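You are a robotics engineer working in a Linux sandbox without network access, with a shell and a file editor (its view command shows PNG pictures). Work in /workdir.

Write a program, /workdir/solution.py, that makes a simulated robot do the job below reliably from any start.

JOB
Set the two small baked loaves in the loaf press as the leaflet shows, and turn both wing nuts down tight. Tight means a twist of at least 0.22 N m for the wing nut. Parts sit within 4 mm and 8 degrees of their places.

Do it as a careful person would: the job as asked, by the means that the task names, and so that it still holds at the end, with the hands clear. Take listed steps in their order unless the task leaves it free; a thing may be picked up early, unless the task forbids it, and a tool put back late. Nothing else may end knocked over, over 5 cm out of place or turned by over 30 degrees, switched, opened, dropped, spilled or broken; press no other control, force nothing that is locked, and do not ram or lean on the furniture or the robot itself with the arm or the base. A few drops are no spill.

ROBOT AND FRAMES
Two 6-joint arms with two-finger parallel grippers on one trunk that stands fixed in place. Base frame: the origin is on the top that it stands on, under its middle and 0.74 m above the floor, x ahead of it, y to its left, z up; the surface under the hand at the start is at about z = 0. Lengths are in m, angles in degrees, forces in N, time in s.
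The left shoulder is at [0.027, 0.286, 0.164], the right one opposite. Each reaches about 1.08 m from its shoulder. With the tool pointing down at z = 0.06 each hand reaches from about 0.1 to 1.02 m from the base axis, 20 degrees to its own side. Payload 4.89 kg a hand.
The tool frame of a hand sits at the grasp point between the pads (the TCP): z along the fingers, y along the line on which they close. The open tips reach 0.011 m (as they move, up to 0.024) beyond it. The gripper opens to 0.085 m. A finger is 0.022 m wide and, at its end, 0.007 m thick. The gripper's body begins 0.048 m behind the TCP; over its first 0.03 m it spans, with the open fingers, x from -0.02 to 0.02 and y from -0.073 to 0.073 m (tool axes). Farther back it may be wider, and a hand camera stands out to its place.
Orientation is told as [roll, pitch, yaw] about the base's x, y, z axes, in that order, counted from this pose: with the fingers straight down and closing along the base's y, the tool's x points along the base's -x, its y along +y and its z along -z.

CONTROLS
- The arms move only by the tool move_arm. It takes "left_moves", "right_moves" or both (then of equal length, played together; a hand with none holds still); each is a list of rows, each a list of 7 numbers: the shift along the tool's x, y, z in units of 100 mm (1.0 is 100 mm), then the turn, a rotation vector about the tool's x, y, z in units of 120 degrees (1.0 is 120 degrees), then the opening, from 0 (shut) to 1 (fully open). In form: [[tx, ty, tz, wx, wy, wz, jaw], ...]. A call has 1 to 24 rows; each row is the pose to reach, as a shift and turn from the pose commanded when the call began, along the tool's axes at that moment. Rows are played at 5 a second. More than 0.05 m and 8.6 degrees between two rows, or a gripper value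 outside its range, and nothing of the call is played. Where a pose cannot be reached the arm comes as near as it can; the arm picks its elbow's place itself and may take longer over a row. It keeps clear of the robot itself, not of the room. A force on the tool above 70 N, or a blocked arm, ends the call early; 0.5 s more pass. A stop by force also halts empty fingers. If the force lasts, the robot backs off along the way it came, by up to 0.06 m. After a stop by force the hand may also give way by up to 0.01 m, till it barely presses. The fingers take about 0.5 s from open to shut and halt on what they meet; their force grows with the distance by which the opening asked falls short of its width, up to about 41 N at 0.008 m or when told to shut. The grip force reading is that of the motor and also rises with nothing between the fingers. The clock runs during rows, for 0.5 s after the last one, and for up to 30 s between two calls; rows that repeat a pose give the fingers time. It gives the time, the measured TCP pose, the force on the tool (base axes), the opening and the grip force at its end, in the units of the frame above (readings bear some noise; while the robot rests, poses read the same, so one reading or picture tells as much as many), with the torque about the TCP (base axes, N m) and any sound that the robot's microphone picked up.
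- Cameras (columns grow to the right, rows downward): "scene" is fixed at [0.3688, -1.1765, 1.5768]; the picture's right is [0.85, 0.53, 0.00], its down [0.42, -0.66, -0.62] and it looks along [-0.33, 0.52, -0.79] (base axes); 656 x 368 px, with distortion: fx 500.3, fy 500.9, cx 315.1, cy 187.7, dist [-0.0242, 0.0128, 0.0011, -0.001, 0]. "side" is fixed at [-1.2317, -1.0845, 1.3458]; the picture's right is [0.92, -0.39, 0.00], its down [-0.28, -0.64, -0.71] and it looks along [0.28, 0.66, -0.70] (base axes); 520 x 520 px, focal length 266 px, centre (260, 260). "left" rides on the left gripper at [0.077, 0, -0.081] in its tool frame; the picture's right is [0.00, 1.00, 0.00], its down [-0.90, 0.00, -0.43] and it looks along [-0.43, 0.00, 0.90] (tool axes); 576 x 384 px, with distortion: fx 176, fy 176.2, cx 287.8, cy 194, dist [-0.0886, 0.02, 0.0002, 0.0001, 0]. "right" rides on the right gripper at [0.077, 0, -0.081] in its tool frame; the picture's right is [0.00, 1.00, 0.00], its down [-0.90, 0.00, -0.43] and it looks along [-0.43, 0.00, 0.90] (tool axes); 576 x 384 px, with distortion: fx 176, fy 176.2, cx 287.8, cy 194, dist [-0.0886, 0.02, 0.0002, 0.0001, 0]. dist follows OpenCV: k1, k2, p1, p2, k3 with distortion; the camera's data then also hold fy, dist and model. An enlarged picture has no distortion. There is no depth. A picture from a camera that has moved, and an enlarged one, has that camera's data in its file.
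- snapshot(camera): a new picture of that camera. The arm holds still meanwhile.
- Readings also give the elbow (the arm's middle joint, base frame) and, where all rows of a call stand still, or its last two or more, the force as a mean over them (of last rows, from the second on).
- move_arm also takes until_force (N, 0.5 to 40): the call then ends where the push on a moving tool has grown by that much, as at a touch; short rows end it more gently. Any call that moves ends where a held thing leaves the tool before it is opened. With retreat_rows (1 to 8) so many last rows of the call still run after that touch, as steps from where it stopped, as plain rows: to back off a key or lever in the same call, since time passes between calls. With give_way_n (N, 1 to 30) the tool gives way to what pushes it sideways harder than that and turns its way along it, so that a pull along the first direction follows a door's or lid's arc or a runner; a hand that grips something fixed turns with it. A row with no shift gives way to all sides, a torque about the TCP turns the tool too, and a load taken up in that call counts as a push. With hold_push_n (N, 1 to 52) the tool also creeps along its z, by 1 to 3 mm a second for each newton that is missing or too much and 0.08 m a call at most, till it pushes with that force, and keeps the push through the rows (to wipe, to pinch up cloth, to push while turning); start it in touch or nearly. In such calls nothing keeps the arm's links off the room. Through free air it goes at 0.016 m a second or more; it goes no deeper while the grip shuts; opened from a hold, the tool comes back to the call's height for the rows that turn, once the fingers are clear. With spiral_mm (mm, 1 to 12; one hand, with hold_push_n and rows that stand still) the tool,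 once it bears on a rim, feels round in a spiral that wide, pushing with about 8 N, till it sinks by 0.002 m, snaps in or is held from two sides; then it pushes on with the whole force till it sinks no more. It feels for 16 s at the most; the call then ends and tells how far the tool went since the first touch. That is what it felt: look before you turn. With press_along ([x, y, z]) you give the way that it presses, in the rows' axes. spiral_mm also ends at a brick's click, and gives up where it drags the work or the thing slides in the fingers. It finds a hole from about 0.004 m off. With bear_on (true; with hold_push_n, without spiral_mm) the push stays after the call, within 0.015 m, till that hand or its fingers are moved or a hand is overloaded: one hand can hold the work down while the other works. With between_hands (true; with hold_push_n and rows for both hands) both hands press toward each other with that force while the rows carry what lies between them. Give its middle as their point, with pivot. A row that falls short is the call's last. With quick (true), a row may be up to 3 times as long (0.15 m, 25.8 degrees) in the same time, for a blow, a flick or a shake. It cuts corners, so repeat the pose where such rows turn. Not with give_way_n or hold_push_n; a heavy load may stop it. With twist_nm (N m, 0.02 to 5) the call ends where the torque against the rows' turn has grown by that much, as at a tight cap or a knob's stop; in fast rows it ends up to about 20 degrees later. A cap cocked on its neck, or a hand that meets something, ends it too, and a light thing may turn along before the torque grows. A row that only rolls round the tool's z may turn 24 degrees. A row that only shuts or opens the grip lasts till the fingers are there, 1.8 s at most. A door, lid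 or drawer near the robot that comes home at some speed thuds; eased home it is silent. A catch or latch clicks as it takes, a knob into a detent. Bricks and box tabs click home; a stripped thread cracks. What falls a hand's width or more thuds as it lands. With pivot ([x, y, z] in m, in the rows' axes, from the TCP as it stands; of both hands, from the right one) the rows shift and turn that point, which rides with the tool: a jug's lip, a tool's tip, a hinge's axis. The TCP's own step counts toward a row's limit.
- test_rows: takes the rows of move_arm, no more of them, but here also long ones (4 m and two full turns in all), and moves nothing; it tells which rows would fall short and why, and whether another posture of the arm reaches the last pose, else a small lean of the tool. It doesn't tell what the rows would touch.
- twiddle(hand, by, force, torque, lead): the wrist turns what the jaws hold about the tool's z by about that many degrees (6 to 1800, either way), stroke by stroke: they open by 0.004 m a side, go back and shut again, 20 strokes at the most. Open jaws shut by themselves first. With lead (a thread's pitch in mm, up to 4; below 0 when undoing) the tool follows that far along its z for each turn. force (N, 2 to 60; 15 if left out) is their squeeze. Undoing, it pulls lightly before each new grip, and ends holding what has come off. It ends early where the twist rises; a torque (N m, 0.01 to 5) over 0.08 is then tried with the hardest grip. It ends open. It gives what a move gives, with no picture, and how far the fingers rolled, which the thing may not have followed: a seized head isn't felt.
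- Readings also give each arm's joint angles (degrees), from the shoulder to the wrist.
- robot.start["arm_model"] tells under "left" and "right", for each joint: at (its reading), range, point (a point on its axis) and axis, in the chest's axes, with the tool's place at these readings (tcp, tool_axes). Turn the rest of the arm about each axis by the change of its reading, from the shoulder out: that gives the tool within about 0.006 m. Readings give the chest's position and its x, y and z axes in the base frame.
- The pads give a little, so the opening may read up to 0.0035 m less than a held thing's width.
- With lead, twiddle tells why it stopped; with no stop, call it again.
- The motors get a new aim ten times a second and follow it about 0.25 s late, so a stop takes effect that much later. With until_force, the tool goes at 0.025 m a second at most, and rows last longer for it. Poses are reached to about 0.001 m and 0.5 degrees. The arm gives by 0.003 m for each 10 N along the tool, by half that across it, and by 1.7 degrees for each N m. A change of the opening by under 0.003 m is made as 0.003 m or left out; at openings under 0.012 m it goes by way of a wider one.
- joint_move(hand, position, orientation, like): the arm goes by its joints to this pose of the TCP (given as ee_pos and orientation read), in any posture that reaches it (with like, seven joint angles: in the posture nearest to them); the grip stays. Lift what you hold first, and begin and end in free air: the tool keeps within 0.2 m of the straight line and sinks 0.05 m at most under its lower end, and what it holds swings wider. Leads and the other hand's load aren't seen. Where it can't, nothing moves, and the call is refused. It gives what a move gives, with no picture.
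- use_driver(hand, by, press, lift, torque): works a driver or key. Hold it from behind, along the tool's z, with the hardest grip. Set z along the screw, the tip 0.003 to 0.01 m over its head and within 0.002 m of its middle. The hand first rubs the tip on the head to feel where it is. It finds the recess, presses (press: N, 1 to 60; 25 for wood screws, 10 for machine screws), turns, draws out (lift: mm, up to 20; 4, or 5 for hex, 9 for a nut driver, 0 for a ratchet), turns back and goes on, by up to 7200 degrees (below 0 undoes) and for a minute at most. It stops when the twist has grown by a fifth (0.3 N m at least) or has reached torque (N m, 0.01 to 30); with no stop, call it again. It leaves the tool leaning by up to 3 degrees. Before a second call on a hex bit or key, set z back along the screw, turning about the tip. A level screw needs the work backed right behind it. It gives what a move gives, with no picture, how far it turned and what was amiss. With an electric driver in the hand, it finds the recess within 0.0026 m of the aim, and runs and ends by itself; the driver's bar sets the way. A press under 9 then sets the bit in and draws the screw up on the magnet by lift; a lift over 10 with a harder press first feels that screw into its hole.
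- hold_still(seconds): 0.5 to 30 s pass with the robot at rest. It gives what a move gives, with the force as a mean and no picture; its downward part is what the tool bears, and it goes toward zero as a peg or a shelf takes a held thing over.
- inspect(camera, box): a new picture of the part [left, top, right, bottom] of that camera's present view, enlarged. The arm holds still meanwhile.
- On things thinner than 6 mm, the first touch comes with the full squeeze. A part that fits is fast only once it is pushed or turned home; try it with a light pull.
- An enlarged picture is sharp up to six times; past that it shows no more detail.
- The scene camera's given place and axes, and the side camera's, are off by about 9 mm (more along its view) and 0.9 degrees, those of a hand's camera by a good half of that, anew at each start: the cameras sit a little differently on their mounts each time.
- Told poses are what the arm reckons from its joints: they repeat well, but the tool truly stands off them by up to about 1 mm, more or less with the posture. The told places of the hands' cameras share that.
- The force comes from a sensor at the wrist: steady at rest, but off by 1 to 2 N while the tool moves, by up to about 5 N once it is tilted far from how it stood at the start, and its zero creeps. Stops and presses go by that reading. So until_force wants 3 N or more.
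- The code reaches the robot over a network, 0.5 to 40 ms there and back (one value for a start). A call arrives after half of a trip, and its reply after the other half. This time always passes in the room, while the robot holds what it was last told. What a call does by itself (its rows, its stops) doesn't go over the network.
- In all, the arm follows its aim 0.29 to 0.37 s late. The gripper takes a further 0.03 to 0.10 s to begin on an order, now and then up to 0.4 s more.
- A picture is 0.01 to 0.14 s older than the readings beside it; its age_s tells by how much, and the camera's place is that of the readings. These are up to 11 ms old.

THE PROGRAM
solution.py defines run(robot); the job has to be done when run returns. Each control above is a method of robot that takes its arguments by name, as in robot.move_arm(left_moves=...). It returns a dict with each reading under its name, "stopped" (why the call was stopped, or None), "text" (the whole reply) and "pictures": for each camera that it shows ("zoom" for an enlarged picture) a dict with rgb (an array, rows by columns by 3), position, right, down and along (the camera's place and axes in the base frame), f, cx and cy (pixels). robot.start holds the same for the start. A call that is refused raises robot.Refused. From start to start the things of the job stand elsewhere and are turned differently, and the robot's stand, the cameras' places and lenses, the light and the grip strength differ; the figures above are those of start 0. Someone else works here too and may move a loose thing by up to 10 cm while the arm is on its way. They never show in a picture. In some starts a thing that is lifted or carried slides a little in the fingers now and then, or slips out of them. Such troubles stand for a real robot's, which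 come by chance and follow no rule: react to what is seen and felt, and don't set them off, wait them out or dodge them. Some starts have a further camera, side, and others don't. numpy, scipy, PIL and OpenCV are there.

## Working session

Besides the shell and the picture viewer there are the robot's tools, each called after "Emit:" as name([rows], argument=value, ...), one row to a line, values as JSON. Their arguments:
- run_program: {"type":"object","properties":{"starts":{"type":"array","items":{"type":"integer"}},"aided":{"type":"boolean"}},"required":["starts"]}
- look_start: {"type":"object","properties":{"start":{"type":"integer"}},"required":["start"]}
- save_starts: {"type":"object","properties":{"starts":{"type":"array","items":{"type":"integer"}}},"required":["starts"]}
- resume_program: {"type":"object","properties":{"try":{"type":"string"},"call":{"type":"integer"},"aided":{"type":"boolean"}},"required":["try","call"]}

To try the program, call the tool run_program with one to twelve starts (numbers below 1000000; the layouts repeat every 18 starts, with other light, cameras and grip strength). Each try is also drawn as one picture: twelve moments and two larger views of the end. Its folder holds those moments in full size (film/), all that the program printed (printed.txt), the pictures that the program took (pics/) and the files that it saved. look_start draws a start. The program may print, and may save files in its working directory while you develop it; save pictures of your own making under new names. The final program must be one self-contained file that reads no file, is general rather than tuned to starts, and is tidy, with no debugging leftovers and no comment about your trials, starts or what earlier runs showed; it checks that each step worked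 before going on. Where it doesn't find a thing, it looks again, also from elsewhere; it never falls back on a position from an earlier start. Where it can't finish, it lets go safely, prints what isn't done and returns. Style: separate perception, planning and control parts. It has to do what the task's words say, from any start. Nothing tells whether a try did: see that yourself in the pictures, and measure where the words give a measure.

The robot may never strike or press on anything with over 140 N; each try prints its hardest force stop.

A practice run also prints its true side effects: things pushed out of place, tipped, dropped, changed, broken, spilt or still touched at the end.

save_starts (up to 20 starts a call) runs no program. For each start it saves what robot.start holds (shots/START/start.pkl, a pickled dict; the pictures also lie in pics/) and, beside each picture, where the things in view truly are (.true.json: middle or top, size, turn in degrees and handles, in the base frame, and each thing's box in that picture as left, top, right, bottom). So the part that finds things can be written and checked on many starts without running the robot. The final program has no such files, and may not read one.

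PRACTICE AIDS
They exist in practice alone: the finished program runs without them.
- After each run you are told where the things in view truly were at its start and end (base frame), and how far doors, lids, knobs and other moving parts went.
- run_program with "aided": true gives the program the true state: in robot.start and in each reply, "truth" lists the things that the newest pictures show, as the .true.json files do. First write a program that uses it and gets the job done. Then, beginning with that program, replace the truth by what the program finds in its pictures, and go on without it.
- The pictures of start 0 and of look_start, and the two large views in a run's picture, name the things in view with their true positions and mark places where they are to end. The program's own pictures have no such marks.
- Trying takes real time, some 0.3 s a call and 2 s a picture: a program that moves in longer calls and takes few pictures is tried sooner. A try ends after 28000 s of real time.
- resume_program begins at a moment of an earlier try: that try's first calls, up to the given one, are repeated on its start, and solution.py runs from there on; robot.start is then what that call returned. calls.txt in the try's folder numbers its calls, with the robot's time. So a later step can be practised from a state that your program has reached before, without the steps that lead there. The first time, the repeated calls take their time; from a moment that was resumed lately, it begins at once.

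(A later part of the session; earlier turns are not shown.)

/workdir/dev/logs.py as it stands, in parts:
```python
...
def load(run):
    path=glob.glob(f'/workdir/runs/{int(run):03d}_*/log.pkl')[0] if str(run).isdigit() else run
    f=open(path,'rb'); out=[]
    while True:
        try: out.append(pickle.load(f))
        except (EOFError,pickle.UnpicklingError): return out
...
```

```bash
cd /workdir; cat dev/trace.py dev/e7.py dev/build.py dev/rec.py; cat src/u_*.py
```

```text
import time,sys,pickle,traceback
_R=[None]; _LOG=open('notes.txt','w')
def note(*a,loud=False):
    t=_R[0].last.get('t',0) if _R[0] else 0
    line=f"{t:5.0f} #{_R[0].n} "+' '.join(str(x) for x in a); _LOG.write(line+'\n'); _LOG.flush()
    if loud: print(line)
np.set_printoptions(precision=1,suppress=True,linewidth=200)
NAMES={'base':'base','bar':'bar','mould':'mould','plate':'plate','loaf':'baked loaf','spacer':'spacer','washer':'washer','wing nut':'nut'}
def true_err(kind,T):
    tr=[t for t in _R[0].truth if NAMES[kind.name] in t['name'] and 'leaflet' not in t['name']]
    if not tr: return '-'
    m=transform(T,kind.middle); c=min(tr,key=lambda t:np.linalg.norm(m-t['centre']))
    tilt=angle(T[:3,2],EZ); tilt=min(tilt,180-tilt) if kind.flips else tilt
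    return f"err{(m-c['centre'])*1e3} yaw{(heading(T[:3,0])-c['yaw']+90)%180-90 if kind.turns==2 else 0:.1f} tilt{tilt:.1f}/{c['tilt']}"
def wrap(cls,name,before=None,after=None):
    f=getattr(cls,name)
    def g(self,*a,**k):
        if before: before(self,*a,**k)
        r=f(self,*a,**k)
        if after: after(self,r,*a,**k)
        return r
    setattr(cls,name,g)
_FITS=open('fits.pkl','wb')
def _fitted(s,r,thing,views,guess,reach,hold):
    who=sys._getframe(2).f_code.co_name; v=views[0]
    pickle.dump(dict(n=_R[0].n-1,who=who,kind=thing.kind.name,guess=guess,pose=r.pose,score=r.score,seen=r.seen,reach=reach,hold=hold,cam=v.camera,tool=v.tool,f=v.f,centre=v.centre,green=v.green,nviews=len(views),things=[(t.kind.name,t.pose,t is thing) for t in s.things],leaflet=s.leaflet,board=s.board),_FITS); _FITS.flush()
    if not(who=='_measure_hold' and reach>3*MM): note('  fit',who,thing.kind.name,f'{r.score:.2f} seen{r.seen:.2f} d',difference(r.pose,guess)*np.r_[[1e3]*3,[57.3]*3],true_err(thing.kind,r.pose))
wrap(Scene,'fitted',after=_fitted)
wrap(Handler,'pick',before=lambda s,t:note('PICK',t.thing.kind.name,t.hand,t.thing.middle*1e3,f'cost {t.grip.cost:.1f}+{t.pick.cost:.1f}+{t.place.cost:.1f} tilt {angle(t.pick.tool[:3,2],-EZ):.0f}/{angle(t.place.tool[:3,2],-EZ):.0f}'),
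     after=lambda s,r,t:note('  held gap',round(s.arms.gap(s.hand)*1e3,1),'N',s.arms.squeeze(s.hand),'F',s.arms.force(s.hand)))
wrap(Handler,'_measure_hold',before=lambda s,v:setattr(s,'_b',s.in_hand),after=lambda s,r,v:note('  in hand d',difference(s.in_hand,s._b)*np.r_[[1e3]*3,[57.3]*3]))
wrap(Mover,'feel',before=lambda s,h,*a:setattr(s,'_f',s.arms.force(h)),after=lambda s,r,h,T,*a:note('  feel',r,'left',(s.arms.pose(h)-T)[:3,3]*1e3,'dF',s.arms.force(h)-s._f))
wrap(Surveyor,'search',before=lambda s,k,p:note('SEARCH',k.name,p,loud=True),after=lambda s,r,k,p:note('  found',s.scene.things[-1].middle*1e3,true_err(k,s.scene.things[-1].pose),loud=True))
wrap(Surveyor,'survey',after=lambda s,r,h:note('SURVEYED',[k.name for k in KINDS if len(s.scene.of_kind(k))<k.count],[(s.cameras[h].mount-s.cameras[h].told_mount)[:3,3]*1e3 for h in HANDS]))
_cm=calibrated_mount
def calibrated_mount(*a):
    r=_cm(*a); note('  cal',(r[0]-a[0])[:3,3]*1e3,round(r[1],2)); return r
def guarded(main):
    def run(robot):
        t0=time.time(); _R[0]=robot=Recorder(robot)
        try: main(robot)
        except Exception: traceback.print_exc(file=_LOG); print(traceback.format_exc(limit=-1,chain=False)[-300:])
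        note('END real',round(time.time()-t0),loud=True)
    return run
@guarded
def run(robot):
    job=Job(robot); job.assemble()
    arms=job.arms
    S=Screwing(job.handler,job.nut_seats[0]); hand=S.hand; up=EZ
    job.mover.park(other(hand)); arms.opening[hand]=S.OPENING
    job.mover.travel(hand,moved(S.tool(S.wings()),0.035*up))
    view=job.handler.refit(hand,S.nut); job.handler._measure_host(S.seat,view)
    a=S.wings(); job.mover.travel(hand,moved(S.tool(a),0.035*up)); job.mover.feel(hand,S.tool(a),6,5*MM); arms.rest(); z=S.twist()
    for k in range(18):
        arms.set_jaws(hand,0); f=arms.force(hand)
        if k<2: st=S.stroke(a,180,12,hold_push_n=5)
        else:
            S.height-=0.625*MM; st=S.stroke(a,180,15 if k<8 else 6,twist_nm=0.12)
        note('stroke',k,round(a),st and st[:30],'tw',round(S.twist()-z,3),'F',f,arms.force(hand),'z',round(arms.pose(hand)[2,3]*1e3,1),'gap',round(arms.gap(hand)*1e3,1))
        if st: break
        if k==1: S.height-=(360-a)/360*S.PITCH
        arms.set_jaws(hand,S.OPENING); S.stroke(180,0,20); a=0
    for k in range(14):
        arms.play({hand:[arms.aim[hand]@turn(EZ,1.5)]}); arms.rest()
        note('tighten',round(heading(arms.pose(hand)[:3,0]),1),round(heading(arms.aim[hand][:3,0]),1),'tw',round(S.twist()-z,3),arms.force(hand),'gap',round(arms.gap(hand)*1e3,1),arms.reading.get('sound'))
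        if abs(S.twist()-z)>0.45: break
    job.surveyor.look(hand,around(NUT,S.nut.pose,0.04)); note([t for t in robot.truth if 'base' in t['name']])
    arms.set_jaws(hand,S.OPENING); job.mover.slide(hand,0.06*EZ); job.surveyor.look(hand,around(NUT,S.nut.pose,0.04))
"""build.py [extra.py ...]: solution.py = src/* (+ recorder and extras for dev)"""
import glob,sys,re
s=''.join(open(f).read() for f in sorted(glob.glob('/workdir/src/[a-z]_*.py')))
s=re.sub(r'\n{4,}','\n\n\n',s)
if len(sys.argv)>1:
    s+='\n\n'+open('/workdir/dev/rec.py').read()
    for f in sys.argv[1:]: s+='\n\n'+open(f).read()
open('/workdir/solution.py','w').write(s); compile(s,'solution.py','exec'); print(s.count('\n'),'lines')
class Recorder:
    """dev only: logs every call and reply to log.pkl (pictures as PNG bytes)"""
    def __init__(s,robot):
        s._r=robot; s.start=robot.start; s.Refused=robot.Refused; s.f=open('log.pkl','wb'); s.tag=None; s.n=0; s.truth=[]; s.last={}
        s._put('start',{},robot.start)
    def _put(s,name,kw,r):
        import pickle,cv2
        q={k:v for k,v in r.items() if k!='pictures'}
        if r.get('pictures'): s.truth=r.get('truth') or []
        if 't' in r: s.last=q
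        q['pictures']={c:{**{k:v for k,v in p.items() if k!='rgb'},'png':cv2.imencode('.png',p['rgb'])[1].tobytes()} for c,p in r.get('pictures',{}).items()}
        pickle.dump(dict(name=name,kw=kw,reply=q,tag=s.tag,n=s.n),s.f); s.f.flush(); s.n+=1
    def __getattr__(s,name):
        def call(**kw):
            r=getattr(s._r,name)(**kw); s._put(name,kw,r); return r
        return call


def vantage(camera, point, yaw, lean, length):
    """The tool pose that sets a hand's camera at a distance from a point."""
    axes = turn(EZ, yaw) @ turn(EY, lean) @ DOWN
    return moved(axes, point - transform(axes, camera.mount[:3, 3] + length * EZ))


class Surveyor:
    """Moves the hand cameras about to calibrate them and to find things."""
    OVERLOOKS = {"left": ((0.46, 0.23), (0.26, 0.29)), "right": ((0.46, -0.18), (0.26, -0.25))}
    HALVES = {"left": (-0.04, 0.54), "right": (-0.5, 0.1)}
    SIDES = {"left": 1, "right": -1}
    CALIBRATION_SIGHTS = ((90, 10), (20, 30), (-20, -25), (-90, 25))  # yaw and lean
    GOOD_CALIBRATION = 0.5
    BASE_HEIGHT = 0.16

    def __init__(self, mover, cameras, scene):
        self.mover, self.cameras, self.scene = mover, cameras, scene

    def look(self, hand, points, tiles=1):
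        view = self.cameras[hand].look_at(points, tiles)
        if self.scene.leaflet is not None:
            view.add_screen(LEAFLET_SHAPE, self.scene.leaflet)
        return view

    def overlook(self, height=0.4):
        """For each hand, views of its half of the table."""
        views = {}
        for hand, spots in self.OVERLOOKS.items():
            corners = np.array([(x, y, 0.02) for x in Scene.REGION[:2] for y in self.HALVES[hand]])
            views[hand] = []
            for x, y in spots:
                self.mover.travel(hand, shift(x, y, height) @ turn(EZ, -90 * self.SIDES[hand]) @ DOWN)
                views[hand].append(self.look(hand, corners, tiles=2))
        return views

    def survey(self, height):
        """Finds the board, calibrates both cameras on the bar, and then finds all the parts."""
        by_hand = self.overlook(height)
        views = by_hand["left"] + by_hand["right"]
        for hand in HANDS:
            self.cameras[hand].green = board_hue(by_hand[hand])
            for view in by_hand[hand]:
                view.green = self.cameras[hand].green
        self._find_furniture(views)
        bar = self._finder(views, Scene.REGION).rough_pose(BAR)
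        if bar is None:
            raise Setback("the bar is not in sight")
        self.mover.floor = self.BASE_HEIGHT
        for hand in reversed(HANDS):
            self._calibrate(hand, bar, by_hand[hand])
        self._find_furniture(views)
        for view in views:
            view.add_screen(LEAFLET_SHAPE, self.scene.leaflet)
        finder = self._finder(views, Scene.REGION)
        self.scene.things = [thing for kind in KINDS for thing in finder.find(kind, kind.count)]
        if not self.scene.of_kind(BASE):
            raise Setback("the base is not in sight")
        self.mover.floor = LOOSE_HEIGHT

    def _find_furniture(self, views):
        board = find_board(views, Scene.REGION)
        if board is None:
            raise Setback("the board is not in sight")
        self.scene.board, self.scene.leaflet = board, find_leaflet(views, board)

    def _finder(self, views, region):
        for view in views:
            view.blockers = []
        return Finder(views, self.scene.ground(), region, self.scene.solids(board=False))

    def _calibrate(self, hand, bar, overlooks):
        camera, middle = self.cameras[hand], transform(bar, BAR.middle)
        around = transform(bar, block(310, 90, 0, 14))
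        self.mover.park(other(hand))
        views = []
        for yaw, lean in self.CALIBRATION_SIGHTS:
            self._stand_over(hand, middle, self.SIDES[hand] * yaw, lean, 0.26)
            views.append(self.look(hand, around))
        hold, best = belief([0.01, 0.01, 0.1 * MM], [0.05, 0.05, 3]), (None, 0.0)
        for offset in [0 * EX] + [7 * MM * sign * axis for axis in (EX, EY, EZ) for sign in (-1, 1)]:
            found = calibrated_mount(camera.told_mount, moved(camera.told_mount, offset), views + overlooks, BAR.shape, bar, hold)
            best = max(best, found, key=lambda entry: entry[1])
        if best[1] < self.GOOD_CALIBRATION:
            raise Setback(f"the {hand} camera's views do not agree")
        camera.mount = best[0]
        for view in overlooks:
            view.remount(camera.mount)

    def _stand_over(self, hand, point, yaw, lean, length):
        """Brings a camera as near to a wanted vantage as the room allows."""
        reach = self.mover.router.reach(hand, floor=self.mover.floor)
        for swerve, share, extra in itertools.product((0, 30, -30, 180), (1, 0.6, 0), (0, 0.02, 0.04, 0.07)):
            T = vantage(self.cameras[hand], point, yaw + swerve, share * lean, length + extra)
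            if reach.check(T[None], self.mover.arms.opening[hand])[1][0] > 8 * MM:
                return self.mover.travel(hand, T)
        raise Setback("there is no room to look from")

    def search(self, kind, place):
        """Looks for a missing part: round a place, if one is given, and then over the whole table."""
        found = []
        if place is not None:
            hand = HANDS[bool(place[1] < self.scene.board[1, 3])]
            reach = 0.12 + kind.radius
            region = (place[0] - reach, place[0] + reach, place[1] - reach, place[1] + reach)
            corners = np.array([(x, y, 0.02) for x in region[:2] for y in region[2:]])
            middle = np.array([np.clip(place[0], 0.27, 0.45), np.clip(place[1], -0.3, 0.33), 0.02])
            self.mover.park(other(hand))
            views = []
            for yaw, lean in ((-90 * self.SIDES[hand], 10), (0, -12)):
                self._stand_over(hand, middle, yaw, lean, 0.33)
                views.append(self.look(hand, corners, tiles=2))
            found = self._finder(views, region).find(kind, 1)
        if not found:
            for hand in HANDS:
                self.mover.park(hand)
            found = self._finder(sum(self.overlook(0.37).values(), []), Scene.REGION).find(kind, 1)
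        if not found:
            raise Setback(f"a {kind.name} is not to be found")
        self.scene.things += found
```

```bash
cd /workdir; cat dev/logs.py; cat > /tmp/l1.py <<'E'
import sys,pickle,numpy as np
np.set_printoptions(precision=4,suppress=True,linewidth=200)
f=open(sys.argv[1]+'/log.pkl','rb'); L=[]
while True:
    try: L.append(pickle.load(f))
    except EOFError: break
a,b=int(sys.argv[2]),int(sys.argv[3]); h=sys.argv[4] if len(sys.argv)>4 else 'left'
for e in L[a:b]:
    r=e['reply']; kw=dict(e['kw']); rows=kw.pop(h+'_moves',None); kw.pop('left_moves',None); kw.pop('right_moves',None)
    print(e['n'],e['name'],kw,'rows',None if rows is None else (len(rows),np.array(rows[-1])),'t',r.get('t'),r.get(h+'_ee_pos'),r.get(h+'_orientation'),r.get(h+'_contact_force'),r.get(h+'_finger_gap'),(r.get('stopped') or '')[:150])
E
python3 /tmp/l1.py runs/010_start6 56 82
```

```text
import pickle,cv2,numpy as np,glob
def load(run):
    path=glob.glob(f'/workdir/runs/{int(run):03d}_*/log.pkl')[0] if str(run).isdigit() else run
    f=open(path,'rb'); out=[]
    while True:
        try: out.append(pickle.load(f))
        except (EOFError,pickle.UnpicklingError): return out
def pic(e,cam='zoom'):
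    p=dict(e['reply']['pictures'][cam]); p['rgb']=cv2.imdecode(np.frombuffer(p['png'],np.uint8),1); return p
def sheet(ims,out,cols=3,size=(576,384),labels=None):
    from PIL import Image
    w,h=size; M=np.zeros((h*((len(ims)+cols-1)//cols),w*cols,3),np.uint8)
    for k,i in enumerate(ims):
        s=min(w/i.shape[1],h/i.shape[0]); i=cv2.resize(i,(int(i.shape[1]*s),int(i.shape[0]*s)),interpolation=cv2.INTER_AREA if s<1 else cv2.INTER_CUBIC)
        if labels: cv2.putText(i,str(labels[k]),(3,13),0,0.45,(255,255,0),1,cv2.LINE_AA)
        M[(k//cols)*h:(k//cols)*h+i.shape[0],(k%cols)*w:(k%cols)*w+i.shape[1]]=i
    Image.fromarray(M).save(out)
56 move_arm {} rows (17, array([ 3.8128,  0.7011,  2.3234,  0.104 , -0.1903, -0.4722,  0.8412])) t 98.8 [0.4703, 0.3332, 0.1345] [0.0, 0.3, -32.3] [0.0, 0.1, 0.2] 0.0712 
57 hold_still {'seconds': 0.5} rows None t 99.8 [0.4701, 0.3331, 0.1344] [0.0, 0.3, -32.4] [-0.3, 0.2, 0.4] 0.0712 
58 inspect {'camera': 'left', 'box': [191, 124, 392, 257]} rows None t None None None None None 
59 move_arm {} rows (2, array([-0.0037, -0.0051,  0.1028, -0.0265, -0.0074, -0.0003,  0.8412])) t 101.0 [0.4697, 0.333, 0.1239] [3.0, -0.8, -32.4] [-0.1, 0.4, 0.6] 0.0712 
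60 move_arm {'until_force': 6} rows (13, array([ 0.0077, -0.0322,  0.5841, -0.    , -0.    , -0.    ,  0.8412])) t 104.4 [0.4707, 0.3328, 0.0658] [3.1, -0.8, -32.4] [-0.1, 0.2, 0.3] 0.0712 
61 hold_still {'seconds': 0.5} rows None t 105.4 [0.4706, 0.3328, 0.0658] [3.1, -0.8, -32.4] [-0.2, 0.3, 0.4] 0.0712 
62 inspect {'camera': 'left', 'box': [145, 131, 440, 328]} rows None t None None None None None 
63 move_arm {} rows (2, array([ 0.0073, -0.0026,  0.0047,  0.0197,  0.0103, -0.0006,  0.8412])) t 106.6 [0.4693, 0.3328, 0.0655] [0.9, 0.5, -32.4] [-0.4, 0.3, 0.4] 0.0712 
64 move_arm {} rows (1, array([ 0.,  0.,  0., -0.,  0., -0.,  0.])) t 108.5 [0.4693, 0.3328, 0.0659] [0.7, 0.5, -32.4] [0.2, 0.1, 0.1] 0.058 
65 move_arm {} rows (4, array([ 0.0016,  0.0028, -0.2   , -0.    ,  0.    , -0.    ,  0.    ])) t 110.0 [0.4691, 0.3328, 0.0853] [0.7, 0.5, -32.4] [-0.2, 0.2, -1.7] 0.058 
66 move_arm {} rows (11, array([-0.13  , -1.6672, -1.4352,  0.0019, -0.0047,  0.2704,  0.    ])) t 113.0 [0.391, 0.1819, 0.2263] [0.4, 0.3, -64.9] [-0.3, 1.0, -1.3] 0.058 
67 move_arm {} rows (10, array([-0.3648, -1.2477,  1.1346,  0.0018, -0.0031,  0.2103,  0.    ])) t 115.7 [0.2946, 0.0972, 0.1111] [0.1, 0.1, -89.9] [-0.2, 0.2, -0.9] 0.058 
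68 hold_still {'seconds': 0.5} rows None t 116.8 [0.2945, 0.0973, 0.1111] [0.1, 0.1, -89.9] [-0.2, 0.4, -0.7] 0.058 
69 inspect {'camera': 'left', 'box': [143, 125, 444, 326]} rows None t None None None None None 
70 move_arm {} rows (12, array([ 0.0054,  0.0028,  0.0896, -0.0069, -0.0073,  0.7493,  0.    ])) t 120.0 [0.2946, 0.0974, 0.1025] [0.8, 0.0, -179.7] [-0.3, 0.7, -1.0] 0.058 
71 move_arm {} rows (12, array([ 0.0029, -0.0071,  0.0895, -0.0069, -0.0073,  0.7493,  0.    ])) t 121.8 [0.2944, 0.0964, 0.0996] [1.2, 0.3, 151.0] [-0.3, 0.4, -0.7] 0.058 
72 hold_still {'seconds': 0.5} rows None t 122.8 [0.2944, 0.0964, 0.0996] [1.2, 0.3, 151.1] [-0.4, 0.8, -0.6] 0.058 
73 inspect {'camera': 'left', 'box': [129, 120, 439, 326]} rows None t None None None None None 
74 move_arm {} rows (5, array([-0.0092,  0.0019,  0.0456,  0.001 , -0.0033,  0.2046,  0.    ])) t 123.9 [0.2942, 0.0954, 0.0991] [0.7, 0.2, 150.6] [-0.4, 0.8, -1.0] 0.058 
75 move_arm {'until_force': 4} rows (6, array([-0.0012, -0.0013,  0.095 ,  0.    ,  0.    ,  0.    ,  0.    ])) t 125.9 [0.2939, 0.0953, 0.09] [0.7, 0.2, 150.6] [-0.3, 0.7, -1.0] 0.058 
76 move_arm {} rows (2, array([-0.0107,  0.0015, -0.1059,  0.    ,  0.    ,  0.    ,  0.    ])) t 127.0 [0.2928, 0.0962, 0.1003] [0.7, 0.2, 150.6] [-0.1, 0.2, -1.5] 0.058 
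77 move_arm {'until_force': 4} rows (7, array([-0.0013, -0.0015,  0.1058,  0.    ,  0.    ,  0.    ,  0.    ])) t 129.1 [0.2931, 0.0959, 0.0899] [0.7, 0.2, 150.6] [-0.3, 0.8, -0.9] 0.058 
78 move_arm {} rows (2, array([ 0.0073,  0.0118, -0.1046,  0.    ,  0.    ,  0.    ,  0.    ])) t 130.2 [0.2925, 0.0955, 0.1002] [0.7, 0.2, 150.6] [-0.3, 0.4, -1.8] 0.058 
79 move_arm {'until_force': 4} rows (7, array([-0.0013, -0.0014,  0.1048,  0.    ,  0.    ,  0.    ,  0.    ])) t 132.4 [0.2928, 0.0953, 0.0898] [0.7, 0.2, 150.6] [-0.4, 0.3, -0.8] 0.058 
80 move_arm {} rows (2, array([ 0.0133,  0.0014, -0.1036,  0.    ,  0.    ,  0.    ,  0.    ])) t 133.5 [0.2936, 0.0951, 0.1003] [0.7, 0.2, 150.6] [0.0, 0.5, -1.6] 0.058 
81 move_arm {'until_force': 4} rows (7, array([-0.0013, -0.0014,  0.1038,  0.    ,  0.    ,  0.    ,  0.    ])) t 135.6 [0.2939, 0.0948, 0.0904] [0.7, 0.2, 150.6] [0.0, 0.5, -1.1] 0.058 
```

```bash
cd /workdir; cat src/b_*.py
```

```text
# ======================================================================================
# Perception: pictures, and fitting a known shape to their edges
# ======================================================================================

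PLAIN_GREEN = (-0.19, -0.29)
HUE_SPREAD = 0.05
MATERIALS = {  # the range of each material's hue, counted from the hue of the green board
    "green": ((-0.01, -0.02), (0.02, 0.02)),
    "blue": ((-0.03, 0.39), (0.08, 0.32)),
    "grey": ((0.18, 0.25), (0.25, 0.15)),
    "crust": ((0.43, 0.13), (0.64, -0.06)),
    "wood": ((0.34, 0.04), (0.54, -0.38)),
}


class Shape:
    """A rigid thing as a union of convex solids, with sample points along its edges."""

    def __init__(self, spacing):
        self.spacing = spacing
        self.solids, self.pieces = [], []  # the face planes and the corners of each solid
        self.samples = np.zeros((0, 15))  # point, tangent, two face normals, crease, rounding, solid

    def add_edge(self, a, b, normal_1, normal_2, crease=True, rounding=0.0, solid=-1):
        count = max(1, round(np.linalg.norm(b - a) / self.spacing))
        rest = np.r_[unit(b - a), normal_1, normal_2, crease, rounding, solid]
        points = a + (b - a) * ((np.arange(count) + 0.5) / count)[:, None]
        self.samples = np.vstack([self.samples, np.c_[points, np.tile(rest, (count, 1))]])

    def add_solid(self, corners, rounding=0.0, creases=True, edges=True):
        """Adds the hull of the corners, grown by the rounding radius."""
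        corners = np.asarray(corners, float)
        hull = ConvexHull(corners)
        normals = hull.equations[:, :3]
        for i, neighbours in enumerate(hull.neighbors if edges else ()):
            for j in neighbours[neighbours > i]:
                bend = angle(normals[i], normals[j])
                if bend > 0.5:
                    a, b = corners[np.intersect1d(hull.simplices[i], hull.simplices[j])]
                    self.add_edge(a, b, normals[i], normals[j], creases and bend > 35, rounding, len(self.solids))
        self.solids.append(np.unique(np.round(hull.equations - [0, 0, 0, 0.7 * rounding], 6), axis=0))
        self.pieces.append(corners + 0.8 * rounding * np.sign(corners - corners.mean(0)))
        return self

    @property
    def corners(self):
        return np.vstack(self.pieces)

    def add_loop(self, points, normal):
        """Adds a closed line drawn on a face, such as the mouth of a hole."""
        for a, b in zip(points, np.roll(points, -1, 0)):
            self.add_edge(a, b, normal, normal)
        return self

    def outline(self, eye, self_hiding=True):
        """Points and tangents of the edges seen from the eye, all in the shape's frame."""
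        s = self.samples
        sight = eye - s[:, :3]
        front_1, front_2 = (s[:, 6:9] * sight).sum(1) > 0, (s[:, 9:12] * sight).sum(1) > 0
        seen = (front_1 != front_2) | (front_1 & front_2 & (s[:, 12] > 0))
        s, sight, rim = s[seen], sight[seen], (front_1 != front_2)[seen]
        outward = unit(s[:, 6:9] + s[:, 9:12])
        across = unit(np.cross(s[:, 3:6], sight))
        across *= np.sign((across * outward).sum(1))[:, None]
        points = s[:, :3] + s[:, 13:14] * np.where(rim[:, None], across, outward)
        if self_hiding and len(self.solids) > 1:
            free = ~self.hides(eye, points, own=s[:, 14])
            points, s = points[free], s[free]
        return points, s[:, 3:6]

    def hides(self, eye, points, margin=-0.2 * MM, own=None):
        """Which of the points the solids hide from the eye."""
        hidden = np.zeros(len(points), bool)
        for index, planes in enumerate(self.solids):
            outside = planes[:, :3] @ eye + planes[:, 3] - margin
            rate = (points - eye) @ planes[:, :3].T
            with np.errstate(divide="ignore", invalid="ignore"):
                crossing = -outside / rate
            enter = np.where(rate < 0, crossing, 0).max(1)
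            leave = np.where(rate >= 0, crossing, 1).min(1)
            hit = np.maximum(enter, 0) < np.minimum(leave, 1)
            hidden |= hit if own is None else hit & (own != index)
        return hidden


class View:
    """An undistorted picture from a hand camera, and what is known to block its sight."""

    def __init__(self, rgb, f, centre, tool, mount, filled=None):
        self.rgb, self.f, self.centre = rgb, f, np.array(centre)
        self.tool, self.camera = tool, tool @ mount
        self.size = np.array(rgb.shape[1::-1])
        self.filled = np.pad(np.ones(self.size[::-1] - 6, bool), 3) if filled is None else filled
        self.screens = []   # (shape, pose) of what stands in front of all else: the hand, the leaflet
        self.blockers = []  # (shape, pose) of other things that may hide a part
        self.green = np.array(PLAIN_GREEN)  # the board's hue as this camera shows it
        self._blurred, self._materials, self._open = {}, None, None

    @property
    def eye(self):
        return self.camera[:3, 3]

    def project(self, points):
        """Pixel places and depths of points of the base frame."""
        local = (np.asarray(points) - self.eye) @ self.camera[:3, :3]
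        depth = np.maximum(local[..., 2], 1e-3)
        return self.centre + self.f * local[..., :2] / depth[..., None], depth

    def covers(self, pixels):
        columns, rows = np.moveaxis(np.clip(np.rint(pixels), 0, self.size - 1).astype(int), -1, 0)
        return self.filled[rows, columns]

    def sees(self, points):
        seen = self.covers(self.project(points)[0])
        for shape, T in self.screens + self.blockers:
            back = inverse(T)
            seen[seen] = ~shape.hides(transform(back, self.eye), transform(back, points[seen]), 0.5 * MM)
        return seen

    def blurred(self, blur):
        blur = 0.8 * 1.5 ** max(0, round(np.log(max(blur, 0.1) / 0.8) / np.log(1.5)))
        if blur not in self._blurred:
            self._blurred[blur] = cv2.GaussianBlur(self.rgb.astype(np.float32), (0, 0), blur) + 15
        return self._blurred[blur]

    def hues(self):
        """Logarithms of red and blue over green, which shadows leave almost alone."""
        levels = np.log(cv2.GaussianBlur(self.rgb.astype(np.float32), (0, 0), 1.0) + 6)
        return levels[..., ::2] - levels[..., 1:2]

    def material(self, name):
        """How likely each pixel shows the material."""
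        if self._materials is None:
            hues, fits = self.hues() - self.green.astype(np.float32), {}
            for key, ends in MATERIALS.items():
                first, last = np.array(ends, np.float32)
                along = np.clip((hues - first) @ (last - first) / ((last - first) ** 2).sum(), 0, 1)
                fits[key] = np.exp(-((hues - first - along[..., None] * (last - first)) ** 2).sum(2) / (2 * HUE_SPREAD ** 2))
            total = sum(fits.values()) + 1e-4
            self._materials = {key: fit / total for key, fit in fits.items()}
            # Wooden parts differ from the wooden table only by being yellower.
            self._materials["wood"] *= np.clip((0.05 - hues[..., 1]) / 0.2, 0, 2)
        return self._materials[name]

    def silhouette(self, shape, T, corner=(0, 0), size=None):
        """The pixels that a shape covers, in the whole picture or in a window of it."""
        mask = np.zeros(tuple(self.size if size is None else size)[::-1], np.uint8)
        for piece in shape.pieces:
            pixels, depth = self.project(transform(T, piece))
            outline = cv2.convexHull(np.rint(8 * np.clip(pixels - corner, -1e4, 1e4)).astype(np.int32))
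            if depth.max() > 0.01:
                cv2.fillConvexPoly(mask, outline, 1, shift=3)
        return mask

    def open_pixels(self):
        """The pixels that no screen covers."""
        if self._open is None:
            self._open = self.filled & (sum(self.silhouette(shape, T) for shape, T in self.screens) == 0)
        return self._open

    def add_screen(self, shape, T):
        self.screens, self._open = self.screens + [(shape, T)], None

    def remount(self, mount):
        self.camera, self._open = self.tool @ mount, None

    def image_normals(self, points, tangents):
        pixels, depth = self.project(points)
        along = unit(self.project(points + tangents * 1e-4)[0] - pixels)
        return pixels, depth, np.stack([-along[..., 1], along[..., 0]], -1)


def stitched(views):
    """One view made of several enlargements that were taken from the same place."""
    f = np.mean([view.f for view in views])
    low = np.min([-view.centre * f / view.f for view in views], 0)
    high = np.max([(view.size - view.centre) * f / view.f for view in views], 0)
    size = tuple((high - low).astype(int).tolist())
    total, weight = np.zeros(size[::-1] + (3,), np.float32), np.zeros(size[::-1], np.float32)
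    for view in views:
        warp = np.c_[np.eye(2) * f / view.f, -low - view.centre * f / view.f]
        inner = np.pad(np.ones(view.size[::-1] - 4, np.float32), 2)
        share = cv2.warpAffine(cv2.distanceTransform(inner.astype(np.uint8), cv2.DIST_C, 3), warp, size)
        total += share[..., None] * cv2.warpAffine(view.rgb, warp, size, flags=cv2.INTER_CUBIC, borderMode=cv2.BORDER_REPLICATE)
        weight += share
    rgb = (total / np.maximum(weight, 1e-6)[..., None]).astype(np.uint8)
    tool = views[0].tool
    return View(rgb, f, -low, tool, inverse(tool) @ views[0].camera, ndimage.binary_erosion(weight > 0, iterations=3))


def sample(image, pixels):
    pixels = pixels.astype(np.float32)
    return cv2.remap(image, pixels[..., 0], pixels[..., 1], cv2.INTER_LINEAR, borderMode=cv2.BORDER_REPLICATE)


class EdgeMatch:
    """For each visible edge point of a shape, the strongest picture edges across it."""
    KEPT = 4
    HALF_STRENGTH = 0.06

    def __init__(self, view, shape, T, reach):
        local, tangents = shape.outline(transform(inverse(T), view.eye))
        points = transform(T, local)
        seen = view.sees(points)
        self.view, self.local, self.possible = view, local[seen], len(local)
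        self.count = len(self.local)
        if self.count == 0:
            return
        self.pixels, depth, self.normals = view.image_normals(points[seen], tangents[seen] @ T[:3, :3].T)
        self.scale = depth / view.f
        span = max(reach / np.median(self.scale), 4.0)
        step = max(0.75, span / 16)
        offsets = np.arange(-round(span / step) - 2, round(span / step) + 3) * step
        image = view.blurred(step)
        line = self.pixels[:, None] + offsets[:, None] * self.normals[:, None]
        along = (self.normals[:, ::-1] * [1, -1])[:, None] * max(1.5, 1.5 * step)
        profile = sum(sample(image, line + k * along) for k in (-1, 0, 1)) / 3
        slope = (profile[:, 2:] - profile[:, :-2]) / profile.mean(1, keepdims=True)
        grey = slope.mean(2, keepdims=True)
        strength = np.sqrt(grey[..., 0] ** 2 + 3 * ((slope - grey) ** 2).sum(2))
        before, peak, after = strength[:, :-2], strength[:, 1:-1], strength[:, 2:]
        height = peak - 0.7 * np.percentile(strength, 35, axis=1)[:, None]
        height = np.where((peak > before) & (peak >= after), np.maximum(height, 0), 0)
        place = offsets[2:-2] + step * 0.5 * (before - after) / np.minimum(before - 2 * peak + after, -1e-9)
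        best = np.argsort(-height, 1)[:, :self.KEPT]
        height = np.take_along_axis(height, best, 1)
        self.places = np.where(height > 0, np.take_along_axis(place, best, 1), 0)
        self.weights = height ** 2 / (height ** 2 + self.HALF_STRENGTH ** 2) * np.sqrt(height / (height[:, :1] + 1e-9))

    def pull(self, T, width):
        """Per point: the gap to the likeliest edge in metres, its weight, and the way to close it."""
        points = transform(T, self.local)
        pixels, _ = self.view.project(points)
        gaps = (self.places - ((pixels - self.pixels) * self.normals).sum(1)[:, None]) * self.scale[:, None]
        width = np.maximum(width, 0.8 * self.scale)[:, None]
        likely = self.weights * np.exp(-0.5 * (gaps / width) ** 2)
        total = likely.sum(1) + 1e-12
        lean = ((pixels - self.view.centre) * self.normals).sum(1) / self.view.f
        way = np.c_[self.normals, -lean] @ self.view.camera[:3, :3].T
        return points, (likely * gaps).sum(1) / total, total / (total + 0.15), way, likely.max(1)


@dataclass
class Fit:
    pose: np.ndarray
    score: float  # share of the visible edge points that lie on a picture edge
    seen: float   # share of the edge points that are in sight


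EDGE_NOISE = 0.5 * MM


def belief(shift_spread, turn_spread, axes=None):
    """Weights that hold a fit near its guess; the spreads count along the given axes."""
    axes = np.eye(3) if axes is None else axes[:3, :3]
    weights = np.zeros((6, 6))
    weights[:3, :3] = axes @ np.diag(np.ones(3) / np.square(shift_spread)) @ axes.T
    weights[3:, 3:] = axes @ np.diag(np.ones(3) / np.radians(turn_spread) ** 2) @ axes.T
    return weights


def fit_shape(shape, guess, views, reach=4 * MM, hold=None, finest=0.35 * MM):
    """Refines a pose, coarse to fine, until the shape's edges lie on the pictures' edges."""
    hold = belief(0.02, 20) if hold is None else hold
    T, width = guess, reach / 2
    for last in itertools.count():
        matches = [EdgeMatch(view, shape, T, 2.5 * width + 0.5 * MM) for view in views]
        possible = sum(m.possible for m in matches)
        matches = [m for m in matches if m.count]
        if sum(m.count for m in matches) < 8:
            return Fit(T, 0.0, 0.0)
        for _ in range(4):
            normal, right = hold.copy(), hold @ difference(guess, T)
            for match in matches:
                points, gaps, weights, way, _ = match.pull(T, width)
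                rows = np.c_[way, np.cross(points - T[:3, 3], way)]
                weighted = rows.T * weights / max(EDGE_NOISE, 0.5 * width) ** 2
                normal += weighted @ rows
                right += weighted @ gaps
            T = nudged(T, np.linalg.solve(normal, right))
        if width <= finest:
            support = np.concatenate([m.pull(T, 1.5 * finest)[4] for m in matches])
            return Fit(T, float(support.mean()), len(support) / possible)
        width = max(finest, width * 0.55)


def calibrated_mount(told, mount, views, shape, guess, hold):
    """Adjusts a camera's mount and a landmark's pose until all views agree. Also tells how well the worst one does."""
    T = guess
    for width in MM * np.array([8, 6, 5, 3, 2, 1.2, 0.8, 0.5, 0.4, 0.4]):
        normal, support = block_diag(belief(8 * MM, 0.8), hold), []
        right = normal @ np.r_[difference(told, mount), difference(guess, T)]
        for view in views:
            view.remount(mount)
            match = EdgeMatch(view, shape, T, 2.5 * width + 0.5 * MM)
            if match.count:
                points, gaps, weights, way, found = match.pull(T, width)
                tool_axes = view.tool[:3, :3]
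                rows = np.c_[-way @ tool_axes, -np.cross(points - view.eye, way) @ tool_axes, way, np.cross(points - T[:3, 3], way)]
                weighted = rows.T * weights / max(EDGE_NOISE, 0.5 * width) ** 2
                normal += weighted @ rows
                right += weighted @ gaps
                support.append(found.mean())
        step = np.linalg.solve(normal, right)
        mount, T = nudged(mount, step[:6]), nudged(T, step[6:])
    return mount, min(support, default=0.0)
```

```bash
cd /workdir; cat src/c_*.py src/e_*.py; cat dev/mock.py; cat dev/ed.py
```

```text
# ======================================================================================
# The parts of the loaf press. Each has its origin under its middle and x along its length.
# Their measures are in millimetres.
# ======================================================================================

STUD_X, SHOULDER_Z, STUD_TOP_Z = 125, 100, 136.5
SEAT_X, SEAT_Z = 52, 18


def block(length, width, bottom, top, x=0.0, y=0.0, inset=0.0):
    """Corners of a box given in millimetres."""
    dx, dy = length / 2 - inset, width / 2 - inset
    return MM * np.array(list(itertools.product((x - dx, x + dx), (y - dy, y + dy), (bottom + inset, top - inset))))


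def ring(diameter, z, x=0.0, sides=32):
    """Points of a level circle given in millimetres."""
    a = np.arange(sides) * 2 * np.pi / sides
    return MM * np.c_[x + diameter / 2 * np.cos(a), diameter / 2 * np.sin(a), np.full(sides, z)]


def drum(diameter, bottom, top, x=0.0):
    return np.vstack([ring(diameter, bottom, x), ring(diameter, top, x)])


def rounded_oblong(length, width, radius, z):
    """Points of a level rectangle with round corners given in millimetres."""
    return MM * np.array([(sx * (length / 2 - radius) + radius * np.cos(a), sy * (width / 2 - radius) + radius * np.sin(a), z)
                          for k, (sx, sy) in enumerate(((1, 1), (-1, 1), (-1, -1), (1, -1)))
                          for a in np.radians(90 * k + np.array([0, 30, 60, 90]))])


def tube_shape(diameter, bore, height, spacing):
    shape = Shape(spacing).add_solid(drum(diameter, 0, height))
    return shape.add_loop(ring(bore, height, sides=20), EZ).add_loop(ring(bore, 0, sides=20), -EZ)


def base_shape():
    shape = Shape(7 * MM).add_solid(block(290, 100, 0, 18, inset=3), 3 * MM, creases=False)
    for side in (-1, 1):
        x = side * STUD_X
        shape.add_solid(drum(15, 18, SHOULDER_Z, x))
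        shape.add_solid(np.vstack([drum(7.8, SHOULDER_Z, STUD_TOP_Z - 2, x), ring(5.7, STUD_TOP_Z, x)]))
        for end in (-1, 1):
            shape.add_solid(block(3, 66, 17, 22, side * SEAT_X + end * 48.5))
            for y in (-31.5, 31.5):
                shape.add_solid(block(35, 3, 17, 22, side * SEAT_X + end * 29.5, y))
    return shape


def bar_shape():
    shape = Shape(5 * MM).add_solid(block(284, 32, 0, 14))
    for x in (-STUD_X, STUD_X):
        shape.add_loop(ring(10, 14, x, 16), EZ).add_loop(ring(10, 0, x, 16), -EZ)
    return shape


def mould_shape():
    outer = np.vstack([rounded_oblong(91.5, 57.5, 6, z) for z in (0, 54)])
    return Shape(4 * MM).add_solid(outer).add_loop(rounded_oblong(86.7, 53.3, 3.5, 54), EZ)


def mould_walls():
    shape = Shape(1)
    for side in (-1, 1):
        shape.add_solid(block(88, 2, 0, 54, y=side * 27.7), edges=False).add_solid(block(2, 54, 0, 54, x=side * 44.6), edges=False)
    return shape


def plate_shape():
    shape = Shape(3 * MM).add_solid(block(83, 49, 0, 8, inset=1.7), 1.7 * MM, creases=False)
    return shape.add_solid(np.vstack([drum(16, 8, 25.4), ring(12, 29)]))


WING = [(7, 2.6), (18.7, 6.2), (21, 16.8), (20.6, 18.8), (19, 20.2), (14, 21.1), (12, 20.2), (7, 11.8)]


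def nut_shape():
    shape = tube_shape(17, 8.7, 12, 1.5 * MM)
    for side in (-1, 1):
        shape.add_solid(MM * np.array([(side * x, y, z) for x, z in WING for y in (-1.85, 1.85)]))
    return shape


@functools.lru_cache(128)
def hand_shape(gap):
    """The fingers and the palm at an opening, as far as they can block the hand camera's sight."""
    y, z = gap / 2 / MM, finger_reach(gap) / MM
    shape = Shape(1).add_solid(block(40, 60, -110, -48), edges=False)
    for side in (-1, 1):
        pieces = [block(23, 8, z - 38, z + 0.5, y=y + 3.8), block(16, 14, z - 42, z - 6, y=y + 7),
                  np.vstack([block(40, 16, z - 50, z - 37, y=y + 9), block(30, 14, z - 58, z - 44, y=y + 27),
                             block(40, 66, -92, -80, y=36)])]
        for corners in pieces:
            shape.add_solid(corners * [1, side, 1], edges=False)
    return shape


# ======================================================================================
# Perception: finding the board and the parts
# ======================================================================================

class Plan:
    """A level grid over a region (x from, x to, y from, y to), on which views can be laid together."""

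    def __init__(self, region, step):
        self.step = step
        self.x, self.y = np.meshgrid(np.arange(*region[:2], step), np.arange(*region[2:], step))

    def points(self, z):
        return np.stack([self.x, self.y, z + 0 * self.x], -1)

    def material(self, views, name, z):
        """The mean likelihood of a material at a height, and how many views show each cell."""
        total, count = np.zeros(self.x.shape, np.float32), np.zeros(self.x.shape, np.float32)
        for view in views:
            pixels = view.project(self.points(z))[0]
            shown = sample(view.open_pixels().astype(np.uint8), pixels) > 0
            total += shown * sample(view.material(name), pixels)
            count += shown
        return total / np.maximum(count, 1), count

    def stencil(self, shape, T, band):
        """A filter that takes the mean over a shape's footprint, less the mean over a band round it."""
        half = int((np.abs(transform(T, shape.corners)[:, :2]).max() + band) / self.step) + 2
        inside = np.zeros((2 * half + 1, 2 * half + 1), np.uint8)
        for piece in shape.pieces:
            outline = np.rint(8 * (transform(T, piece)[:, :2] / self.step + half)).astype(np.int32)
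            cv2.fillConvexPoly(inside, cv2.convexHull(outline), 1, shift=3)
        around = band_round(inside, band / self.step)
        return (inside / inside.sum() - around / around.sum()).astype(np.float32)


def band_round(mask, width):
    gaps = cv2.distanceTransform(1 - mask, cv2.DIST_L2, 3)
    return (gaps > 0) & (gaps <= max(width, 1.5))


def board_hue(views):
    """The hue of the green board as one camera shows it."""
    hues = np.vstack([view.hues()[view.filled][::23] for view in views])
    green = np.array(PLAIN_GREEN)
    for reach in (0.22, 0.15, 0.1, 0.1):
        near = np.linalg.norm(hues - green, axis=1) < reach
        if near.any():
            green = np.median(hues[near], 0)
    return green


def find_board(views, region):
    """The pose of the green board, with its y pointing away from the robot, or None."""
    plan = Plan(region, 3 * MM)
    height = 2 * BOARD_SOLID.half[2]
    green = ndimage.binary_opening(plan.material(views, "green", height)[0] > 0.6, iterations=3)
    if green.sum() * plan.step ** 2 < BOARD_SOLID.half[0] * BOARD_SOLID.half[1]:
        return None
    corners = cv2.boxPoints(cv2.minAreaRect(np.c_[plan.x[green], plan.y[green]].astype(np.float32))).astype(float)
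    length = max(corners[1] - corners[0], corners[2] - corners[1], key=np.linalg.norm)
    guess = shift(*corners.mean(0)) @ turn(EZ, heading(length * -np.sign(length[1])))
    return fit_shape(BOARD_SHAPE, guess, views, 14 * MM, belief([0.02, 0.02, 1e-6], [1e-4, 1e-4, 3]), 0.8 * MM).pose


def find_leaflet(views, board):
    """The pose of the leaflet that stands behind the board."""
    hold = belief([0.03, 0.03, 1e-6], [1e-4, 1e-4, 3])
    fits = [fit_shape(LEAFLET_SHAPE, board @ shift(x=along) @ LEAFLET_BEHIND_BOARD, views, 16 * MM, hold, 1 * MM)
            for along in (0, -0.025, 0.025)]
    return max(fits, key=lambda fit: fit.score).pose


class Ground:
    """The table top and the level slabs on it, on which parts come to rest."""

    def __init__(self, slabs):
        self.slabs = slabs

    def heights(self, points):
        heights = np.zeros(points.shape[:-1])
        for slab in self.slabs:
            local = np.abs((points - slab.frame[:3, 3]) @ slab.frame[:3, :3])
            over = (local[..., :2] < slab.half[:2]).all(-1)
            heights = np.where(over, np.maximum(heights, slab.frame[2, 3] + slab.half[2]), heights)
        return heights

    def resting(self, kind, T):
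        """The poses in which a part may rest at a place: level, and leaning over a slab's edge."""
        middle, points = transform(T, kind.middle), transform(T, kind.skin)
        poses = [(moved(T, EZ * (self.heights(middle) - points[:, 2].min())), True)]
        for slab in self.slabs:
            local = transform(inverse(slab.frame), middle)[:2]
            side = np.argmax(np.abs(local) - slab.half[:2])
            if abs(abs(local[side]) - slab.half[side]) < kind.radius:
                hinge = np.cross(EZ, slab.frame[:3, side] * np.sign(local[side]))
                leaning = [self._leaning(kind, T, middle, hinge, tilt) for tilt in range(3, 34, 2)]
                mismatch, leant = min(leaning, key=lambda entry: entry[0])
                if mismatch < 2.5 * MM:
                    poses.append((leant, False))
        return poses

    def _leaning(self, kind, T, middle, hinge, tilt):
        T = shift(*middle) @ turn(hinge, tilt) @ shift(*-middle) @ T
        points = transform(T, kind.skin)
        heights = self.heights(points)
        lifts, high = heights - points[:, 2], heights == heights.max()
        mismatch = abs(lifts[high].max() - lifts[~high].max()) if not high.all() else np.inf
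        return mismatch, moved(T, EZ * lifts.max())


def colour_contrast(kind, T, views):
    """How much more of the part's material its silhouette holds than a band round it."""
    contrasts = []
    for view in views:
        pixels, depth = view.project(transform(T, kind.shape.corners))
        band = 4 * MM * view.f / depth.mean()
        low, high = (np.clip(end, 0, view.size).astype(int) for end in (pixels.min(0) - band, pixels.max(0) + band + 2))
        if (high - low).min() > 4:
            window = np.s_[low[1]:high[1], low[0]:high[0]]
            inside, shown = view.silhouette(kind.shape, T, low, high - low), view.open_pixels()[window]
            likely = view.material(kind.material)[window]
            within, around = likely[shown & (inside > 0)], likely[shown & band_round(inside, band)]
            if len(around) > 20 and len(within) > 0.3 * inside.sum() > 0:
                contrasts.append(within.mean() - around.mean())
    return float(np.mean(contrasts)) if contrasts else 0.0


def resting_belief(T, level, rolls=False, spread=8 * MM):
    """What is known beforehand of a part that rests at about a pose."""
    hold = belief([spread, spread, 0.15 * MM], [0.15, 0.15, 20]) if level else belief([spread, spread, 4 * MM], [7, 7, 20])
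    if rolls and level:
        axis = T[:3, 2]
        hold[3:, 3:] = belief(1, [0.7, 15, 20], pose(np.c_[unit(np.cross(axis, EZ)), axis, EZ]))[3:, 3:]
    return hold


def judged_fit(kind, guess, views, reach, hold):
    """A fit whose score also counts the colours within its silhouette."""
    fit = fit_shape(kind.shape, guess, views, reach, hold)
    if fit.score > 0:
        fit.score = 0.6 * fit.score + 0.4 * min(1.0, colour_contrast(kind, fit.pose, views) / 0.8)
    return fit


class Finder:
    """Searches views for the parts of one kind: first by colour and footprint, then by their edges."""
    HOPELESS_SCORE, GOOD_SCORE, SURE_SCORE = 0.3, 0.45, 0.68
    LEAST_CONTRAST = 0.12

    def __init__(self, views, ground, region, taken):
        self.views, self.ground, self.region, self.taken = views, ground, region, list(taken)

    def find(self, kind, count):
        """Up to count parts that lie outside the taken solids, the surest first."""
        found = []
        for usual in (True, False):
            rests = [rest for rest in kind.rests if rest.usual == usual]
            if rests and len(found) < count:
                fits = [self._best_fit(kind, guesses) for guesses in self._places(kind, rests, count + 3)]
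                for fit in sorted(fits, key=lambda fit: -fit.score):
                    thing = Thing(kind, fit.pose)
                    if len(found) < count and fit.score > self.GOOD_SCORE and self._free(thing.middle[None])[0]:
                        found.append(thing)
                        self.taken += thing.solids()
        return found

    def rough_pose(self, kind):
        """Where the colours alone put an upright part, or None."""
        places = self._places(kind, kind.rests[:1], 1)
        return self.ground.resting(kind, places[0][0][1])[0][0] if places else None

    def _free(self, points):
        return np.min([solid.distances(points) for solid in self.taken] + [np.ones(len(points))], 0) > 4 * MM

    def _places(self, kind, rests, most):
        """For each of the likeliest places, the (rest, pose) guesses that suit the colours there."""
        plan = Plan(self.region, 3 * MM if kind.radius > 0.04 else 1.5 * MM)
        guesses, responses = [], []
        for rest in rests:
            height = np.ptp(transform(rest.tip, kind.shape.pieces[0])[:, 2])
            levels = self.ground.heights(plan.points(0)) + rest.raised + 0.7 * height
            likely = plan.material(self.views, kind.material, levels)[0]
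            for yaw in np.arange(0, max(rest.period, 1), kind.yaw_step):
                guesses.append((rest, kind.lying(rest, yaw)))
                responses.append(cv2.filter2D(likely, -1, plan.stencil(kind.shape, guesses[-1][1], 8 * MM)))
        responses = np.array(responses) * self._free(plan.points(levels).reshape(-1, 3)).reshape(levels.shape)
        places = []
        while len(places) < most and responses.max() > self.LEAST_CONTRAST:
            peak = np.unravel_index(responses.max(0).argmax(), levels.shape)
            gaps = np.hypot(plan.x - plan.x[peak], plan.y - plan.y[peak])
            near = gaps < 8 * MM
            local, x, y = responses[:, near], plan.x[near], plan.y[near]
            order = np.argsort(-local.max(1))[:3 if kind.radius > 0.04 else None]
            places.append([(guesses[k][0], shift(x[local[k].argmax()], y[local[k].argmax()]) @ guesses[k][1]) for k in order])
            responses[:, gaps < min(1.2 * kind.radius, 0.05)] = 0
        return places

    def _best_fit(self, kind, guesses):
        """The best fit from the guesses at one place; a doubtful one is tried again from all round it."""
        place = guesses[0][1][:3, 3]
        views = [view for view in self.views if view.covers(view.project(place)[0])] or self.views
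        tried = sorted(((self._rested_fit(kind, rest, guess, views), rest, guess) for rest, guess in guesses),
                       key=lambda entry: entry[0].score)
        best = tried[-1][0]
        for _, rest, guess in {id(entry[1]): entry for entry in tried}.values():
            for way in ring(16, 0, sides=6):
                if self.HOPELESS_SCORE < best.score < self.SURE_SCORE:
                    best = max(best, self._rested_fit(kind, rest, moved(guess, way), views), key=lambda fit: fit.score)
        return best

    def _rested_fit(self, kind, rest, guess, views):
        fits = [judged_fit(kind, moved(T, EZ * rest.raised), views, 6 * MM, resting_belief(T, level, rest.rolls))
                for T, level in self.ground.resting(kind, guess)]
        return max(fits, key=lambda fit: fit.score)
"""mock.py STARTS: runs the job's logic and planning on a kinematic stand-in (no pictures)"""
exec(open('/workdir/dev/sv.py').read())
import pickle,sys,traceback
SC=pickle.load(open('/workdir/dev/scenes.pkl','rb')); KN={k.name:k for k in KINDS}
class Mock:
    def __init__(s,n):
        s.start=pickle.load(open(f'/workdir/shots/{n%18}/start.pkl','rb')); s.r={k:v for k,v in s.start.items() if k!='pictures'}; s.r['stopped']=None; s.rows=0; s.calls=0
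        s.T={h:pose(rpy2R(s.r[h+'_orientation']),s.r[h+'_ee_pos']) for h in HANDS}; s.width=0; s.tw=0
    def move_arm(s,**k):
        s.calls+=1
        for h in HANDS:
            R=k.get(h+'_moves')
            if R:
                assert 1<=len(R)<=24; R=np.array(R); s.rows+=len(R); prev=np.eye(4)
                for r in R:
                    T=pose(spin(np.radians(r[3:6]*120)),r[:3]*.1); roll=np.abs(r[3:5]).max()<1e-3
                    assert distance(T,prev)<=0.05 and turn_between(T,prev)<=(24 if roll else 8.6),(distance(T,prev),turn_between(T,prev)); prev=T
                s.T[h]=s.T[h]@T; s.r[h+'_ee_pos']=s.T[h][:3,3].tolist(); s.r[h+'_orientation']=Rotation.from_matrix(s.T[h][:3,:3]@R0).as_euler('xyz',degrees=True).tolist()
                s.r[h+'_finger_gap']=max(R[-1,6]*.085,s.width if R[-1,6]==0 else 0)
        return dict(s.r)
    def hold_still(s,seconds): s.calls+=1; return dict(s.r)
def note(*a,**k):
    if a[0]=='setback': print('   ',*a)
def mock_job(n,scene=None):
    m=Mock(n); job=Job(m); S=scene or SC[n]
    class V:
        def __init__(s,h): s.tool=job.arms.pose(h)
    job.surveyor.look=lambda h,*a,**k:V(h)
    job.scene.fitted=lambda thing,views,guess,reach,hold:Fit(guess,0.7,1)
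    def survey(height):
        job.surveyor.overlook(height); job.scene.board,job.scene.leaflet=S['board'],S['leaf']; job.mover.floor=.16
        things=[Thing(KN[k],T) for k,T in S['things']]; bar=[t for t in things if t.kind is BAR][0]
        for h in reversed(HANDS):
            job.mover.park(other(h))
            for yaw,lean in job.surveyor.CALIBRATION_SIGHTS: job.surveyor._stand_over(h,bar.middle,job.surveyor.SIDES[h]*yaw,lean,.26)
        job.scene.things=things; job.mover.floor=LOOSE_HEIGHT
    job.surveyor.survey=survey
    pick=job.handler.pick; job.line=''
    def p(t):
        m.width=t.grip.width; job.line+=f' {t.thing.kind.name[:3]}:{t.hand[0]}'+(f'({t.cost:.1f},{angle(t.pick.tool[:3,2],-EZ):.0f}/{angle(t.place.tool[:3,2],-EZ):.0f})' if t.cost>1.2 else '')+('*' if t.seat.host is None else '')
        if t.thing.kind is BASE: job.line+=f'[{difference(t.seat.pose@t.place.variant,t.thing.pose)[:2].round(3)} {min(turn_between(t.seat.pose@v,t.thing.pose) for v in t.seat.variants):.0f}]'
        pick(t)
    job.handler.pick=p
    return m,job
if __name__=='__main__':
  for n in map(int,sys.argv[1:]):
    m,job=mock_job(n); t0=time.time()
    try:
        job.assemble()
    except Unfinished as e: print('   UNFINISHED',e)
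    except Exception: traceback.print_exc(limit=-3)
    print(n,job.line,'| rows',m.rows,'calls',m.calls,'cpu',round(time.time()-t0),flush=True)
def sub(p,*pairs):
    p=p if p.startswith('/') else '/workdir/'+p
    s=open(p).read()
    for a,b in pairs:
        assert a in s,(p,a)
        s=s.replace(a,b)
    open(p,'w').write(s)
def between(p,a,b,new):
    p=p if p.startswith('/') else '/workdir/'+p
    s=open(p).read(); i=s.index(a); j=s.index(b,i+1) if b else len(s); open(p,'w').write(s[:i]+new+s[j:])
```

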